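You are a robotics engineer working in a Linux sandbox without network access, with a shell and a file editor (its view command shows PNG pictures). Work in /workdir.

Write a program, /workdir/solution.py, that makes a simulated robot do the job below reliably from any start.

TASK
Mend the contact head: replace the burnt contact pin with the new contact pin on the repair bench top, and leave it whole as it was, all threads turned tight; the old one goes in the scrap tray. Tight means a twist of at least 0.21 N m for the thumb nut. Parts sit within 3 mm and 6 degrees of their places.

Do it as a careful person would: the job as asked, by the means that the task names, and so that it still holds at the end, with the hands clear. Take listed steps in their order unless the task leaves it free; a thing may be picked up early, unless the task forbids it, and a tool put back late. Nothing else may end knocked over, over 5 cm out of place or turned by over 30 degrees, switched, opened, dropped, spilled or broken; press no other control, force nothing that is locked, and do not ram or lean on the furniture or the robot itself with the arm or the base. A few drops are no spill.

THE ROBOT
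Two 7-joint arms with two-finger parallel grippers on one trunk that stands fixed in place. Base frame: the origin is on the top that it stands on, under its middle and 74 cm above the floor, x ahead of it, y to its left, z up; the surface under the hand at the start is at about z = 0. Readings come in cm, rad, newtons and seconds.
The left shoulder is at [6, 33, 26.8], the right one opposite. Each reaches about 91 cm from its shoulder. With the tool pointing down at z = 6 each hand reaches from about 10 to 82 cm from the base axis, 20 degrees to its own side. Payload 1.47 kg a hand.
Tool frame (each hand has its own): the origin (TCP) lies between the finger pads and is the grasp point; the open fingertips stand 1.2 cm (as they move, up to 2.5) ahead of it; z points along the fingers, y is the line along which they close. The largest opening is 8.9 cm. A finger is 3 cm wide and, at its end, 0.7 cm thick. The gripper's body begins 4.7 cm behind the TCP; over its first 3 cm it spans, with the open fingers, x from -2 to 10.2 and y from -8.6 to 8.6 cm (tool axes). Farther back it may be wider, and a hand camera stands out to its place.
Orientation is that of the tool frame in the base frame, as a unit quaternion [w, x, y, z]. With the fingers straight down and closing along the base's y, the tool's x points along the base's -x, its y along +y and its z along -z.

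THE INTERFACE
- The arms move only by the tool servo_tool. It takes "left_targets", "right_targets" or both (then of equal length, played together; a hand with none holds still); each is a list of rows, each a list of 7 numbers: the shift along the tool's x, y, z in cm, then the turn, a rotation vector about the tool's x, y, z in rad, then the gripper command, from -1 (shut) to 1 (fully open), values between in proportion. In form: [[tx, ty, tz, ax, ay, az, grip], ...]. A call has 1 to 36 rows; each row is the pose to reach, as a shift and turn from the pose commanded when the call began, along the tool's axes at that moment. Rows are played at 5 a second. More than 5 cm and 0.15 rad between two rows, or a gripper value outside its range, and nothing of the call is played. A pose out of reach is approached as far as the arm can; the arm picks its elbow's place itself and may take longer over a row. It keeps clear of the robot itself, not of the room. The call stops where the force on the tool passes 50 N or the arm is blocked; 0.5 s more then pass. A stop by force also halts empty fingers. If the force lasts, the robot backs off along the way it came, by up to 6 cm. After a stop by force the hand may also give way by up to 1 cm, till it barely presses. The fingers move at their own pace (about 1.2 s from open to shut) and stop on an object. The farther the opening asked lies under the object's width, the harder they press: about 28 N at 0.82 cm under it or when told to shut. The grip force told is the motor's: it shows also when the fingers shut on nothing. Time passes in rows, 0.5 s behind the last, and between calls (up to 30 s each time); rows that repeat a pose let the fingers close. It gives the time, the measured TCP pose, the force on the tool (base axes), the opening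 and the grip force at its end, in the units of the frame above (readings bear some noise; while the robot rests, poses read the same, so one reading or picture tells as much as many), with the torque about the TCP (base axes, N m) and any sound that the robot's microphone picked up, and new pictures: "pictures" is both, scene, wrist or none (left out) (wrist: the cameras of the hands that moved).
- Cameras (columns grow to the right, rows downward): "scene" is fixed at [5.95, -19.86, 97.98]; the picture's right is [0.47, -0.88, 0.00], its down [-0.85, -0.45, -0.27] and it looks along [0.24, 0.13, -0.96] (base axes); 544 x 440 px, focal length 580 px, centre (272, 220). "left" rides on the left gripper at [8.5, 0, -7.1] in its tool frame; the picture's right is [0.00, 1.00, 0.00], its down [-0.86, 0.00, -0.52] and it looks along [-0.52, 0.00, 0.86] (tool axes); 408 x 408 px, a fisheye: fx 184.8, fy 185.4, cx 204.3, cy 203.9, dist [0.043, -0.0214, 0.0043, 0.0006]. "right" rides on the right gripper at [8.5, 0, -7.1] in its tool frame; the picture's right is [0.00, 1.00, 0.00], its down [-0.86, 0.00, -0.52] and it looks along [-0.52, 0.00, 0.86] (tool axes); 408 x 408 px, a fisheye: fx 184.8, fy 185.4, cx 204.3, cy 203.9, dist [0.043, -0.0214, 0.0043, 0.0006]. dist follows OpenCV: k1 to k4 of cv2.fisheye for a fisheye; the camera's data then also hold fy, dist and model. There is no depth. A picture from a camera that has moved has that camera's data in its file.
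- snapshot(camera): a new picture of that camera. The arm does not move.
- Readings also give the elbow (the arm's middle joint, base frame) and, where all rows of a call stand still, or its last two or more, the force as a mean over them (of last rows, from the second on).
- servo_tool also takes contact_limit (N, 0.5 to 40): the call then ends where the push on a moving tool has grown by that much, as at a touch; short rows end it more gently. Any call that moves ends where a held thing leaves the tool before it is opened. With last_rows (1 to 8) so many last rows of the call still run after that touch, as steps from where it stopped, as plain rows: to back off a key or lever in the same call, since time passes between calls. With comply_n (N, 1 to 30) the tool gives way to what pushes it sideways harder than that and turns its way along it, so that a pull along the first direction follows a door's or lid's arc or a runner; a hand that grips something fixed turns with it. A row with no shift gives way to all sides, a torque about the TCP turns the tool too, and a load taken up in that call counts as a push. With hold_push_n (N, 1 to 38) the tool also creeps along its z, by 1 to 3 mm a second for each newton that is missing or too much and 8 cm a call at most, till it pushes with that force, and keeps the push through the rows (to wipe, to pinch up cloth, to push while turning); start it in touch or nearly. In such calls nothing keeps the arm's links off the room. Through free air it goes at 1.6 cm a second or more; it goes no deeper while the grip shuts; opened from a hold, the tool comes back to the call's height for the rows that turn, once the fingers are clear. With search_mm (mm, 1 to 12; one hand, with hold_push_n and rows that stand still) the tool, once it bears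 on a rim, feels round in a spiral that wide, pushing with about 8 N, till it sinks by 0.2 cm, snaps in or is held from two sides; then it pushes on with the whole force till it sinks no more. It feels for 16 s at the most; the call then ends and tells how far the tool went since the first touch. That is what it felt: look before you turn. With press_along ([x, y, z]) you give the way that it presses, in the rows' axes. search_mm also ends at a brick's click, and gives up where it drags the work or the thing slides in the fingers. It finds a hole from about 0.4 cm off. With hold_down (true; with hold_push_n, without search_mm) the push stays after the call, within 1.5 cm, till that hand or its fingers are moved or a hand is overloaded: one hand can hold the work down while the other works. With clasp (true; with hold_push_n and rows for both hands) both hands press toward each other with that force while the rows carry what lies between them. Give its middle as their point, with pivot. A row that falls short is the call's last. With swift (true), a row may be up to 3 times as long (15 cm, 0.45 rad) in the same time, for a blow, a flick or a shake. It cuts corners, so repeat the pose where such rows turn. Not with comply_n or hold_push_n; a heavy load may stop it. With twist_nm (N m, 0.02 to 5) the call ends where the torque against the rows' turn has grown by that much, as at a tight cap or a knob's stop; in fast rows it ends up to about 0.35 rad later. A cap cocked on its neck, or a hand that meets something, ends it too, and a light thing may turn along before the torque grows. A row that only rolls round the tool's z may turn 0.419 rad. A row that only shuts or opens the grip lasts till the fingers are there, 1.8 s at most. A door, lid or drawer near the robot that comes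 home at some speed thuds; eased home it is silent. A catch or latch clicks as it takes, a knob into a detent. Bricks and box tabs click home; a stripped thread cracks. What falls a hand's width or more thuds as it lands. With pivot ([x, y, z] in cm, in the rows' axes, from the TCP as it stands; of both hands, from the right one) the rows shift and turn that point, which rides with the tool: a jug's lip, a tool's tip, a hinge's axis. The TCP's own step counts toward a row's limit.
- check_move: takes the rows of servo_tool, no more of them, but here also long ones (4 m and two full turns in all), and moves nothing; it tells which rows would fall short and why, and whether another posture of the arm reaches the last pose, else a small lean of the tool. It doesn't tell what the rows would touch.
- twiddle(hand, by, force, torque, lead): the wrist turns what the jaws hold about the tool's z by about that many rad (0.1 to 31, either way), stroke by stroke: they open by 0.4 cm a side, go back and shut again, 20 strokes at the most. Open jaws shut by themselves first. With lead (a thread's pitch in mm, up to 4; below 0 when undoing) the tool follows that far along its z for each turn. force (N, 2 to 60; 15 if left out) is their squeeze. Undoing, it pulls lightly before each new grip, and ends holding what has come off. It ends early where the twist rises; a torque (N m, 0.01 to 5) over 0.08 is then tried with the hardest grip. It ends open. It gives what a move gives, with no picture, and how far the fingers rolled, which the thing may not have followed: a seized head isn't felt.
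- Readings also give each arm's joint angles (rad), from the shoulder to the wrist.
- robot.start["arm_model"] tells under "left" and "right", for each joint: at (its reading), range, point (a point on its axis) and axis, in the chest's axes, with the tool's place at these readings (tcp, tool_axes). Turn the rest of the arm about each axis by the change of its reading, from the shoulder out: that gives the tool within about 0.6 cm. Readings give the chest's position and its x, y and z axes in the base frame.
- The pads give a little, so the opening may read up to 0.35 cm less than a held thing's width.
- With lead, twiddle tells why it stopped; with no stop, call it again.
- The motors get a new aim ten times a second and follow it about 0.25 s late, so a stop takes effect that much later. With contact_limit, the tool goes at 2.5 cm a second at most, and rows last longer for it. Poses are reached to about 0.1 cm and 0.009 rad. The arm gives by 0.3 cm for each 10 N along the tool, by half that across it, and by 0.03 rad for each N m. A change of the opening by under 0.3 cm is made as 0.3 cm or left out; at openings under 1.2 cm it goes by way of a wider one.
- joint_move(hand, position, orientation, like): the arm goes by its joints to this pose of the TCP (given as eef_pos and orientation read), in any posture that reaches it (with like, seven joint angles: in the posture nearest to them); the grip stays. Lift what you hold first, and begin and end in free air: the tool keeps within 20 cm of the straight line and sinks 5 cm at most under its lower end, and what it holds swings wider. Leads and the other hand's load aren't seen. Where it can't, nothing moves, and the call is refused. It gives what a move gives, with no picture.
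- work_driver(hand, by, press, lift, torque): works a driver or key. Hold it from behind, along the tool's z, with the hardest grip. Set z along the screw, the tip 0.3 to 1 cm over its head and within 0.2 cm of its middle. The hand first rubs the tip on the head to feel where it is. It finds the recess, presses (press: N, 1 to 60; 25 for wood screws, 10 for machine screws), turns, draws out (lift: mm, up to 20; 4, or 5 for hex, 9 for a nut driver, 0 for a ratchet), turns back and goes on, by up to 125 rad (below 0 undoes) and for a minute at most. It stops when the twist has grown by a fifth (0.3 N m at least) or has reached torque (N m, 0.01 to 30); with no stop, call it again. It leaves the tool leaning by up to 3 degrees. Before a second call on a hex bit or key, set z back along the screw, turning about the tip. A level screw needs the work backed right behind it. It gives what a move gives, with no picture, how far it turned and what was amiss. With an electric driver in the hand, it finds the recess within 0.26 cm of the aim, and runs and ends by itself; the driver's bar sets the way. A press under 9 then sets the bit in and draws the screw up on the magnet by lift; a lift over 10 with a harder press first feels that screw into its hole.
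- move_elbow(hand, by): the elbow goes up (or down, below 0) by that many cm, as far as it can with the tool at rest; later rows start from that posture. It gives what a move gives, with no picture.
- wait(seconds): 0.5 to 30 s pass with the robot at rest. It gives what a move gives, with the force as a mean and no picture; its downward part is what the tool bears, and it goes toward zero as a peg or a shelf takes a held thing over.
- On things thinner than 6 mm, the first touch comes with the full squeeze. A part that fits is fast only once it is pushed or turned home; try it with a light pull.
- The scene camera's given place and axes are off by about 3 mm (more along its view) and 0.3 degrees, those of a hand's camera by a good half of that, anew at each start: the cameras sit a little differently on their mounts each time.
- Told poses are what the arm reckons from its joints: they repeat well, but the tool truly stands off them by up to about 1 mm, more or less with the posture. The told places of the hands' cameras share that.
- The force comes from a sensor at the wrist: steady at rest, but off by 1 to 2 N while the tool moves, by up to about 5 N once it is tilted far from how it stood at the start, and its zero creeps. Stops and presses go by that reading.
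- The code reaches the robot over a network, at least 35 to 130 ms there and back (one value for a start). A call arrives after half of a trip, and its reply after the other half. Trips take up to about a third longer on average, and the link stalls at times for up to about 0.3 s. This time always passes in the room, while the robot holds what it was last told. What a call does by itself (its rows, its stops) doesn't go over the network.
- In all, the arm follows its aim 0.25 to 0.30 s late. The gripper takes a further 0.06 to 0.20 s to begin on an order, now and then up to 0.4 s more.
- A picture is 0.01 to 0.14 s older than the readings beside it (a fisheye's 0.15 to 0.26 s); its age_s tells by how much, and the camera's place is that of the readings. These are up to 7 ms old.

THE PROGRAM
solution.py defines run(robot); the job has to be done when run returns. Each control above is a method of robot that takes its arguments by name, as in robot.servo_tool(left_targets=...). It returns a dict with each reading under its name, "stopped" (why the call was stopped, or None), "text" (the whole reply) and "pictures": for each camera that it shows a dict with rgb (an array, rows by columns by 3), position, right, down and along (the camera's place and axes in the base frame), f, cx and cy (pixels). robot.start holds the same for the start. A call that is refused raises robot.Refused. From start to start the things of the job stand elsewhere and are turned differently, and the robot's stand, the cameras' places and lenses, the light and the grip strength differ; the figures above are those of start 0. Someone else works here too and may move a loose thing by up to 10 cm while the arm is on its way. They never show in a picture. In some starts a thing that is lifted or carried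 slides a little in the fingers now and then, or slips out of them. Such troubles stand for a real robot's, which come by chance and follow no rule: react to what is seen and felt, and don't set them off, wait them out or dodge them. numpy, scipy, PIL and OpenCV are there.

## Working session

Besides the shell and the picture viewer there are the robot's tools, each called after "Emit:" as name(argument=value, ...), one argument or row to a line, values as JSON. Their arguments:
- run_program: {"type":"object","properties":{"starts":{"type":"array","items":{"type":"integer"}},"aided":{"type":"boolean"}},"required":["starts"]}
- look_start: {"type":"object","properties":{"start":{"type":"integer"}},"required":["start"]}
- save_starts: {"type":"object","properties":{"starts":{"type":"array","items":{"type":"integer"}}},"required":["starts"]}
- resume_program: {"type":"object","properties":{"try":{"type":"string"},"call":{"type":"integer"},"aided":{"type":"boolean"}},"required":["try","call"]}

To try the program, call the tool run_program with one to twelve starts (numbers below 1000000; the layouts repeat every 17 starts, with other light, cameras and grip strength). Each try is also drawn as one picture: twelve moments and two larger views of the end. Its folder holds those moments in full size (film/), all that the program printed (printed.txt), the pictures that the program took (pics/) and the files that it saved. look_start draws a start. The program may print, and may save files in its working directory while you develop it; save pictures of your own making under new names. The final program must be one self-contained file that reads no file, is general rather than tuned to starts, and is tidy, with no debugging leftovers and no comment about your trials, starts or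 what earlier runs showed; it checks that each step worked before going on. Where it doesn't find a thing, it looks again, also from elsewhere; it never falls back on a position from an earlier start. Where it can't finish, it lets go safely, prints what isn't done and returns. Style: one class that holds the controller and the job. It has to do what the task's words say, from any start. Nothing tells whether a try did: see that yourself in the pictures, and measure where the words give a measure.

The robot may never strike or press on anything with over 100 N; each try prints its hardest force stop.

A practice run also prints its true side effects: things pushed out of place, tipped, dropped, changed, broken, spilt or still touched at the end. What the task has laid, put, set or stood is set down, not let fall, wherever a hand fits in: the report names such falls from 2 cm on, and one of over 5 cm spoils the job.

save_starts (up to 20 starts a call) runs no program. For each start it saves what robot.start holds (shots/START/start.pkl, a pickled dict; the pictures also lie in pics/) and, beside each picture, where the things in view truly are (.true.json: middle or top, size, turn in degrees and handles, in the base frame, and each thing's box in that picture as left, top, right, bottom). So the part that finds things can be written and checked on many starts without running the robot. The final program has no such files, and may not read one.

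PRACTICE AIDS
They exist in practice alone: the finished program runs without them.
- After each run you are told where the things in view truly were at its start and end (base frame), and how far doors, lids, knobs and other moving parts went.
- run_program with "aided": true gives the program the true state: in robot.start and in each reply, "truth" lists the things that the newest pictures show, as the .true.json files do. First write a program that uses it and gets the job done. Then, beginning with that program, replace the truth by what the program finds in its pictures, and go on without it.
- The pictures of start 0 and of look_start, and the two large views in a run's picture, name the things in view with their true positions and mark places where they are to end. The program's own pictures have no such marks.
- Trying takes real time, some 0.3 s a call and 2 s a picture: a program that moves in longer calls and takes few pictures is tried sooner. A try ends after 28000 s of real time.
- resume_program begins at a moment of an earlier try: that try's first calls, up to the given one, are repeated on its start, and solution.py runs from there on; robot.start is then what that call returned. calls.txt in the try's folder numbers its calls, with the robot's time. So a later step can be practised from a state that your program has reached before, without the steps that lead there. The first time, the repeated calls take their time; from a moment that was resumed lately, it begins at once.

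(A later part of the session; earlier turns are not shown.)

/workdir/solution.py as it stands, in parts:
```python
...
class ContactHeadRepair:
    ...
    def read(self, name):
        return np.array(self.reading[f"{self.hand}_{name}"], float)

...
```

```bash
cd /workdir; md5sum solution.py dev/final_037.py; ls runs/037_start215 | head; tail -3 runs/037_start215/calls.txt
```

```text
812c36dad35915e0ceabe6781dbc408b  solution.py
812c36dad35915e0ceabe6781dbc408b  dev/final_037.py
calls.txt
film
film.png
pics
printed.txt
solution.py
913 1372.0 s snapshot
914 1373.9 s servo_tool
915 1375.0 s servo_tool
```

View /workdir/runs/037_start215/film.png

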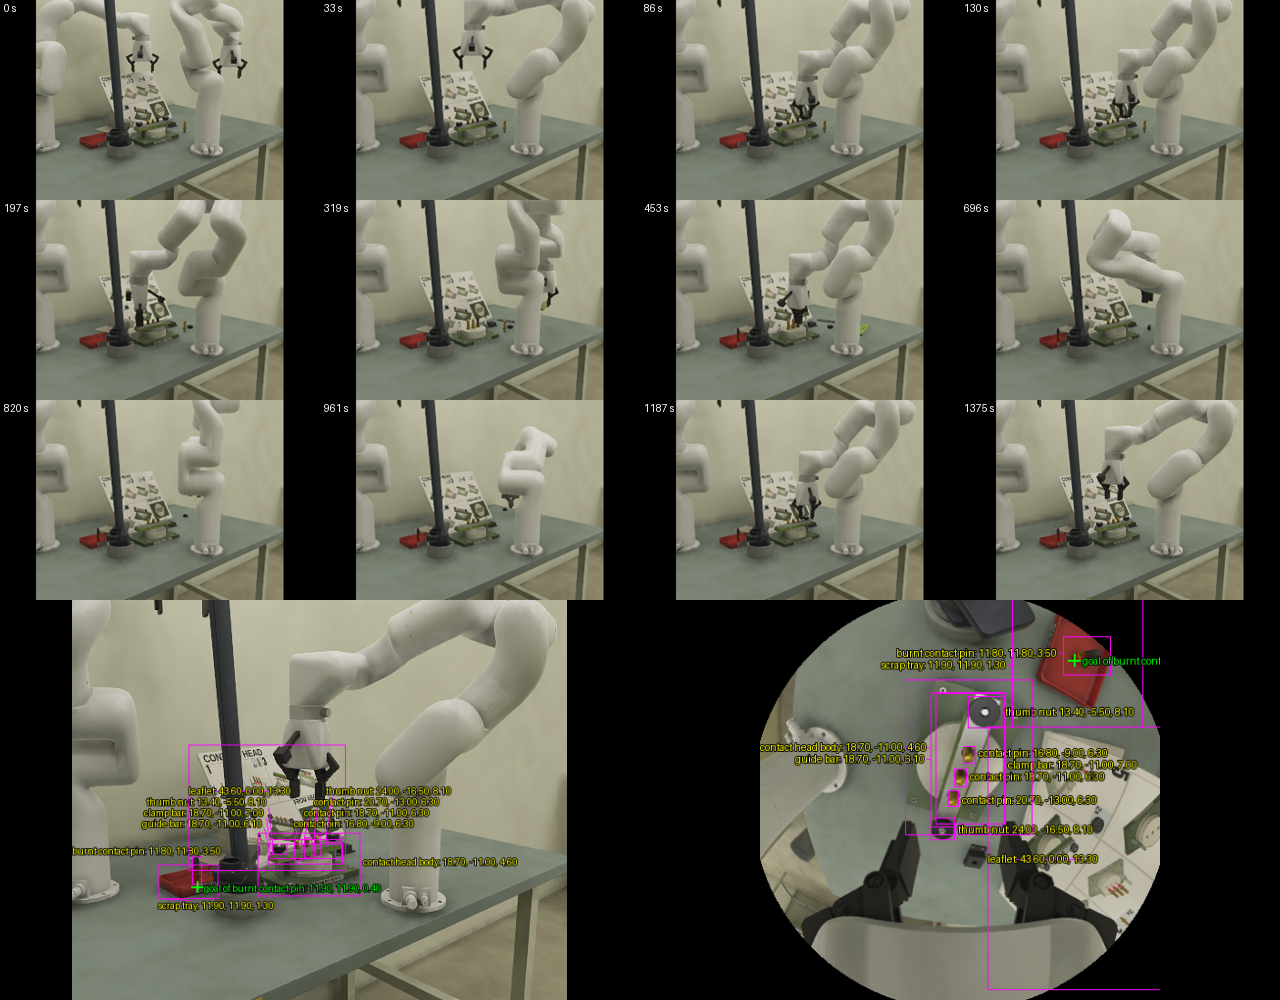

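Emit:
run_program(
  starts=[216,217,218,219,220,222],
)

```text
start 216: the program ran to its end; ended at 789 s after 484 calls; force stops 0; side effects: none; picture: runs/038_start216/film.png
truly, at the start (base frame, cm): contact pin middle [24.0, -15.8, 6.3], turned -45.0 degrees; contact pin middle [26.0, -17.8, 6.3], turned -45.0 degrees; contact pin middle [38.8, -24.2, 3.1], turned 22.0 degrees; guide bar middle [26.0, -17.8, 6.1], turned -45.0 degrees; clamp bar middle [26.0, -17.8, 7.0], turned -45.0 degrees; thumb nut middle [20.6, -12.4, 8.1], turned -45.0 degrees; thumb nut middle [31.4, -23.2, 8.1], turned -45.0 degrees; burnt contact pin middle [28.0, -19.8, 6.3], turned -45.0 degrees; scrap tray top [19.0, 4.8, 0.4], turned -45.0 degrees; leaflet middle [46.7, 0.9, 13.3], turned -46.0 degrees; contact head body middle [26.0, -17.8, 4.6], turned -45.0 degrees; scrap tray middle [19.0, 4.8, 1.3], turned -45.0 degrees
truly, at the end (base frame, cm): contact pin middle [24.1, -15.8, 6.3], turned -45.0 degrees; contact pin middle [26.1, -17.7, 6.3], turned -45.0 degrees; contact pin middle [28.0, -19.7, 6.3], turned 23.0 degrees; guide bar middle [26.1, -17.7, 6.1], turned -45.0 degrees; clamp bar middle [26.1, -17.7, 7.0], turned -45.0 degrees; thumb nut middle [20.6, -12.4, 8.1], turned -126.0 degrees; thumb nut middle [31.4, -23.1, 8.1], turned 1.0 degrees; burnt contact pin middle [19.0, 5.0, 3.5], turned -1.0 degrees; scrap tray top [18.9, 4.8, 0.4], turned -45.0 degrees; contact head body middle [26.0, -17.8, 4.6], turned -45.0 degrees; leaflet middle [46.7, 0.9, 13.3], turned -46.0 degrees; scrap tray middle [18.9, 4.8, 1.3], turned -45.0 degrees
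the contact head is mended

start 217: the program ran to its end; ended at 787 s after 477 calls; force stops 0; side effects: none; picture: runs/038_start217/film.png
truly, at the start (base frame, cm): contact pin middle [20.8, 16.8, 6.3], turned -90.0 degrees; contact pin middle [20.8, 14.0, 6.3], turned -90.0 degrees; contact pin middle [23.6, -9.3, 3.1], turned -167.0 degrees; guide bar middle [20.8, 14.0, 6.1], turned -90.0 degrees; clamp bar middle [20.8, 14.0, 7.0], turned -90.0 degrees; thumb nut middle [20.8, 21.6, 8.1], turned -90.0 degrees; thumb nut middle [20.8, 6.4, 8.1], turned -90.0 degrees; burnt contact pin middle [20.8, 11.2, 6.3], turned -90.0 degrees; scrap tray top [31.8, 35.0, 0.4], turned -90.0 degrees; leaflet middle [55.3, 19.9, 13.3], turned -95.0 degrees; scrap tray middle [31.8, 35.0, 1.3], turned -90.0 degrees; contact head body middle [20.8, 14.0, 4.6], turned -90.0 degrees
truly, at the end (base frame, cm): contact pin middle [20.8, 16.9, 6.3], turned -90.0 degrees; contact pin middle [20.8, 14.1, 6.3], turned -90.0 degrees; contact pin middle [20.8, 11.3, 6.3], turned -168.0 degrees; guide bar middle [20.9, 14.1, 6.1], turned -90.0 degrees; clamp bar middle [20.9, 14.1, 7.0], turned -90.0 degrees; thumb nut middle [20.8, 21.7, 8.1], turned 8.0 degrees; thumb nut middle [20.8, 6.5, 8.1], turned 18.0 degrees; burnt contact pin middle [31.8, 35.0, 3.5], turned -22.0 degrees; scrap tray top [31.8, 35.0, 0.4], turned -90.0 degrees; contact head body middle [20.8, 14.1, 4.6], turned -90.0 degrees; scrap tray middle [31.8, 35.0, 1.3], turned -90.0 degrees; leaflet middle [55.3, 19.9, 13.3], turned -95.0 degrees
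the contact head is mended

start 218: the program ran to its end; ended at 835 s after 493 calls; force stops 0; side effects: none; picture: runs/038_start218/film.png
truly, at the start (base frame, cm): contact pin middle [24.0, -15.8, 6.3], turned -45.0 degrees; contact pin middle [26.0, -17.8, 6.3], turned -45.0 degrees; contact pin middle [35.2, -8.6, 3.1], turned 141.0 degrees; guide bar middle [26.0, -17.8, 6.1], turned -45.0 degrees; clamp bar middle [26.0, -17.8, 7.0], turned -45.0 degrees; thumb nut middle [20.6, -12.4, 8.1], turned -45.0 degrees; thumb nut middle [31.4, -23.2, 8.1], turned -45.0 degrees; burnt contact pin middle [28.0, -19.8, 6.3], turned -45.0 degrees; scrap tray top [19.0, 4.8, 0.4], turned -45.0 degrees; leaflet middle [56.8, 1.0, 13.3], turned -48.0 degrees; contact head body middle [26.0, -17.8, 4.6], turned -45.0 degrees; scrap tray middle [19.0, 4.8, 1.3], turned -45.0 degrees
truly, at the end (base frame, cm): contact pin middle [24.0, -16.0, 6.3], turned -45.0 degrees; contact pin middle [26.0, -17.9, 6.3], turned -45.0 degrees; contact pin middle [28.0, -19.9, 6.3], turned 119.0 degrees; guide bar middle [26.0, -17.9, 6.1], turned -45.0 degrees; clamp bar middle [26.0, -17.9, 7.0], turned -44.0 degrees; thumb nut middle [20.6, -12.6, 8.1], turned 34.0 degrees; thumb nut middle [31.4, -23.3, 8.1], turned 16.0 degrees; burnt contact pin middle [18.8, 4.7, 3.5], turned 0.0 degrees; scrap tray top [19.0, 4.8, 0.4], turned -45.0 degrees; contact head body middle [26.0, -18.0, 4.6], turned -45.0 degrees; scrap tray middle [19.0, 4.8, 1.3], turned -45.0 degrees; leaflet middle [56.8, 1.0, 13.3], turned -48.0 degrees
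the contact head is mended

start 219: the program ran to its end; ended at 777 s after 480 calls; force stops 0; side effects: none; picture: runs/038_start219/film.png
truly, at the start (base frame, cm): contact pin middle [20.8, -3.2, 6.3], turned -90.0 degrees; contact pin middle [20.8, -6.0, 6.3], turned -90.0 degrees; contact pin middle [10.7, -13.5, 3.1], turned -143.0 degrees; guide bar middle [20.8, -6.0, 6.1], turned -90.0 degrees; clamp bar middle [20.8, -6.0, 7.0], turned -90.0 degrees; thumb nut middle [20.8, 1.6, 8.1], turned -90.0 degrees; thumb nut middle [20.8, -13.6, 8.1], turned -90.0 degrees; burnt contact pin middle [20.8, -8.8, 6.3], turned -90.0 degrees; scrap tray top [34.1, -12.9, 0.4], turned 91.0 degrees; leaflet middle [54.4, -11.0, 13.3], turned -89.0 degrees; scrap tray middle [34.1, -12.9, 1.3], turned 91.0 degrees; contact head body middle [20.8, -6.0, 4.6], turned -90.0 degrees
truly, at the end (base frame, cm): contact pin middle [20.5, -3.1, 6.3], turned -90.0 degrees; contact pin middle [20.6, -5.9, 6.3], turned -90.0 degrees; contact pin middle [20.6, -8.7, 6.3], turned -165.0 degrees; guide bar middle [20.6, -5.9, 6.1], turned -90.0 degrees; clamp bar middle [20.6, -5.9, 7.0], turned -90.0 degrees; thumb nut middle [20.5, 1.7, 8.1], turned -24.0 degrees; thumb nut middle [20.6, -13.5, 8.1], turned 21.0 degrees; burnt contact pin middle [34.1, -12.8, 3.5], turned -111.0 degrees; scrap tray top [34.1, -12.9, 0.4], turned 91.0 degrees; contact head body middle [20.6, -5.9, 4.6], turned -90.0 degrees; scrap tray middle [34.1, -12.9, 1.3], turned 91.0 degrees; leaflet middle [54.4, -11.0, 13.3], turned -89.0 degrees
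the contact head is mended

start 220: the program ran to its end; ended at 867 s after 558 calls; force stops 0; side effects: none; picture: runs/038_start220/film.png
truly, at the start (base frame, cm): contact pin middle [20.8, -3.2, 6.3], turned -90.0 degrees; contact pin middle [20.8, -6.0, 6.3], turned -90.0 degrees; contact pin middle [27.8, -36.6, 3.1], turned 114.0 degrees; guide bar middle [20.8, -6.0, 6.1], turned -90.0 degrees; clamp bar middle [20.8, -6.0, 7.0], turned -90.0 degrees; thumb nut middle [20.8, 1.6, 8.1], turned -90.0 degrees; thumb nut middle [20.8, -13.6, 8.1], turned -90.0 degrees; burnt contact pin middle [20.8, -8.8, 6.3], turned -90.0 degrees; scrap tray top [36.6, -12.7, 0.4], turned -117.0 degrees; leaflet middle [56.9, -0.7, 13.3], turned -92.0 degrees; scrap tray middle [36.6, -12.7, 1.3], turned -117.0 degrees; contact head body middle [20.8, -6.0, 4.6], turned -90.0 degrees
truly, at the end (base frame, cm): contact pin middle [20.6, -3.3, 6.3], turned -91.0 degrees; contact pin middle [20.6, -6.1, 6.3], turned -91.0 degrees; contact pin middle [20.6, -8.9, 6.3], turned -180.0 degrees; guide bar middle [20.7, -6.1, 6.1], turned -90.0 degrees; clamp bar middle [20.6, -6.0, 7.0], turned -91.0 degrees; thumb nut middle [20.7, 1.5, 8.1], turned -38.0 degrees; thumb nut middle [20.6, -13.7, 8.1], turned 20.0 degrees; burnt contact pin middle [36.5, -12.6, 3.5], turned -112.0 degrees; scrap tray top [36.6, -12.7, 0.4], turned -117.0 degrees; contact head body middle [20.6, -6.1, 4.6], turned -90.0 degrees; scrap tray middle [36.6, -12.7, 1.3], turned -117.0 degrees; leaflet middle [56.9, -0.7, 13.3], turned -92.0 degrees
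the guide bar slipped out of the fingers; trying again
the contact head is mended

start 222: the program ran to its end; ended at 786 s after 488 calls; force stops 0; side effects: none; picture: runs/038_start222/film.png
truly, at the start (base frame, cm): contact pin middle [24.0, -15.8, 6.3], turned -45.0 degrees; contact pin middle [26.0, -17.8, 6.3], turned -45.0 degrees; contact pin middle [45.1, -17.3, 3.1], turned -164.0 degrees; guide bar middle [26.0, -17.8, 6.1], turned -45.0 degrees; clamp bar middle [26.0, -17.8, 7.0], turned -45.0 degrees; thumb nut middle [20.6, -12.4, 8.1], turned -45.0 degrees; thumb nut middle [31.4, -23.2, 8.1], turned -45.0 degrees; burnt contact pin middle [28.0, -19.8, 6.3], turned -45.0 degrees; scrap tray top [19.0, 4.8, 0.4], turned -45.0 degrees; leaflet middle [44.3, 6.0, 13.3], turned -50.0 degrees; contact head body middle [26.0, -17.8, 4.6], turned -45.0 degrees; scrap tray middle [19.0, 4.8, 1.3], turned -45.0 degrees
truly, at the end (base frame, cm): contact pin middle [23.9, -16.0, 6.3], turned -45.0 degrees; contact pin middle [25.9, -18.0, 6.3], turned -45.0 degrees; contact pin middle [27.8, -20.0, 6.3], turned -119.0 degrees; guide bar middle [25.9, -18.0, 6.1], turned -45.0 degrees; clamp bar middle [25.9, -18.0, 7.0], turned -45.0 degrees; thumb nut middle [20.5, -12.6, 8.1], turned 157.0 degrees; thumb nut middle [31.2, -23.4, 8.1], turned 30.0 degrees; burnt contact pin middle [18.8, 4.7, 3.5], turned 1.0 degrees; scrap tray top [19.0, 4.9, 0.4], turned -45.0 degrees; contact head body middle [25.9, -18.0, 4.6], turned -45.0 degrees; scrap tray middle [19.0, 4.9, 1.3], turned -45.0 degrees; leaflet middle [44.3, 6.0, 13.3], turned -50.0 degrees
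the contact head is mended
```

```bash
cd /workdir; md5sum solution.py runs/038_start222/solution.py runs/037_start204/solution.py; diff -r src dev/src_036 && echo "same source as the logged run"; python3 - <<'E'
import glob,re
v=[]
for f in sorted(glob.glob('runs/036_*/trace.txt')):
    for seg in open(f).read().split('> screw_on nut')[1:]:
        seg=re.split(r'> carry|> inspect',seg)[0]
        v.append(max(abs(float(x)) for x in re.findall(r'Tz (-?[\d.]+)',seg)))
print(len(v),sorted(v))
E
cat runs/037_*/printed.txt runs/038_*/printed.txt | sort | uniq -c; sed -n '/> screw_on nut/,/> carry/p' runs/036_start133/trace.txt | grep -B1 -A3 "torque" | head -16 | cut -c1-200
```

```text
812c36dad35915e0ceabe6781dbc408b  solution.py
812c36dad35915e0ceabe6781dbc408b  runs/038_start222/solution.py
812c36dad35915e0ceabe6781dbc408b  runs/037_start204/solution.py
same source as the logged run
24 [0.08, 0.13, 0.14, 0.15, 0.17, 0.17, 0.17, 0.19, 0.19, 0.2, 0.2, 0.2, 0.2, 0.22, 0.22, 0.23, 0.23, 0.24, 0.28, 0.28, 0.29, 0.31, 0.31, 0.32]
     17 the contact head is mended
      2 the guide bar slipped out of the fingers; trying again
      4 the nut slipped out of the fingers; trying again
    #407 663 servo 1 [31.61, -23.61, 10.11] F [-0.1, -0.1, -0.2] Tz 0.02 gap 4.16 0.1 J5-7 0.1 0.7 -2.74 
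      #408 665 servo 16 [31.67, -23.62, 10.03] F [3.0, -3.8, 0.3] Tz -0.09 gap 2.97 21.3 J5-7 0.2 0.7 -2.02  row 5 (right hand): the torque grew by the amount asked
      turns -0.16
    #409 667 servo 4 [31.6, -23.58, 10.06] F [-0.3, -0.1, 0.3] Tz 0.02 gap 4.12 0.0 J5-7 0.0 0.7 -2.73 
    #410 668 servo 1 [31.51, -23.51, 10.08] F [-0.2, 0.0, 0.1] Tz 0.02 gap 4.12 0.0 J5-7 0.0 0.7 -2.72 
      #411 671 servo 17 [31.54, -23.44, 10.08] F [-0.1, 0.6, 0.2] Tz -0.16 gap 2.97 27.3 J5-7 0.1 0.7 -2.47  row 5 (right hand): the torque grew by the amount asked
      turns -0.21
    #412 678 servo 30 [31.57, -23.42, 10.0] F [0.2, 2.7, 0.1] Tz 0.28 gap 2.97 28.0 J5-7 0.5 0.8 -0.08 
    #413 679 servo 3 [31.57, -23.43, 10.12] F [-0.1, 0.1, -0.1] Tz 0.01 gap 4.36 0.1 J5-7 0.5 0.8 -0.07 
--
    #467 789 servo 16 [20.88, -12.96, 10.08] F [0.0, -0.1, 0.0] Tz 0.02 gap 4.12 0.1 J5-7 0.2 0.8 -2.89 
      #468 794 servo 16 [20.7, -12.73, 10.09] F [-0.2, -0.3, 0.7] Tz -0.05 gap 2.97 21.6 J5-7 1.0 1.2 1.07  row 14 (right hand): the torque grew by the amount asked
      turns 0.11
    #469 798 servo 14 [20.68, -12.73, 10.14] F [-0.1, 0.0, 0.0] Tz 0.02 gap 4.16 0.2 J5-7 0.3 0.8 -2.91 
    #470 799 servo 1 [20.85, -12.83, 10.0] F [-0.5, 0.2, -0.2] Tz 0.02 gap 4.12 0.0 J5-7 0.3 0.8 -2.90 
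      #471 804 servo 18 [20.81, -12.8, 10.0] F [0.0, 0.7, -0.1] Tz -0.13 gap 2.9 27.9 J5-7 0.4 0.8 -2.02  row 13 (right hand): the torque grew by the amount asked
```

```bash
cd /workdir && md5sum solution.py dev/final_037.py && python3 -m py_compile solution.py && wc -l solution.py && grep -nE "open\(|pickle|truth|imwrite|\.save\(" solution.py; grep -n "TWIST" solution.py | head
```

```text
812c36dad35915e0ceabe6781dbc408b  solution.py
812c36dad35915e0ceabe6781dbc408b  dev/final_037.py
1587 solution.py
31:TWIST = 0.27  # N m, well over the 0.21 that counts as tight
1508:                if self.stroke(nut, (last + end) / 2, squeeze=3.0, step=0.1, twist_nm=TWIST):
```

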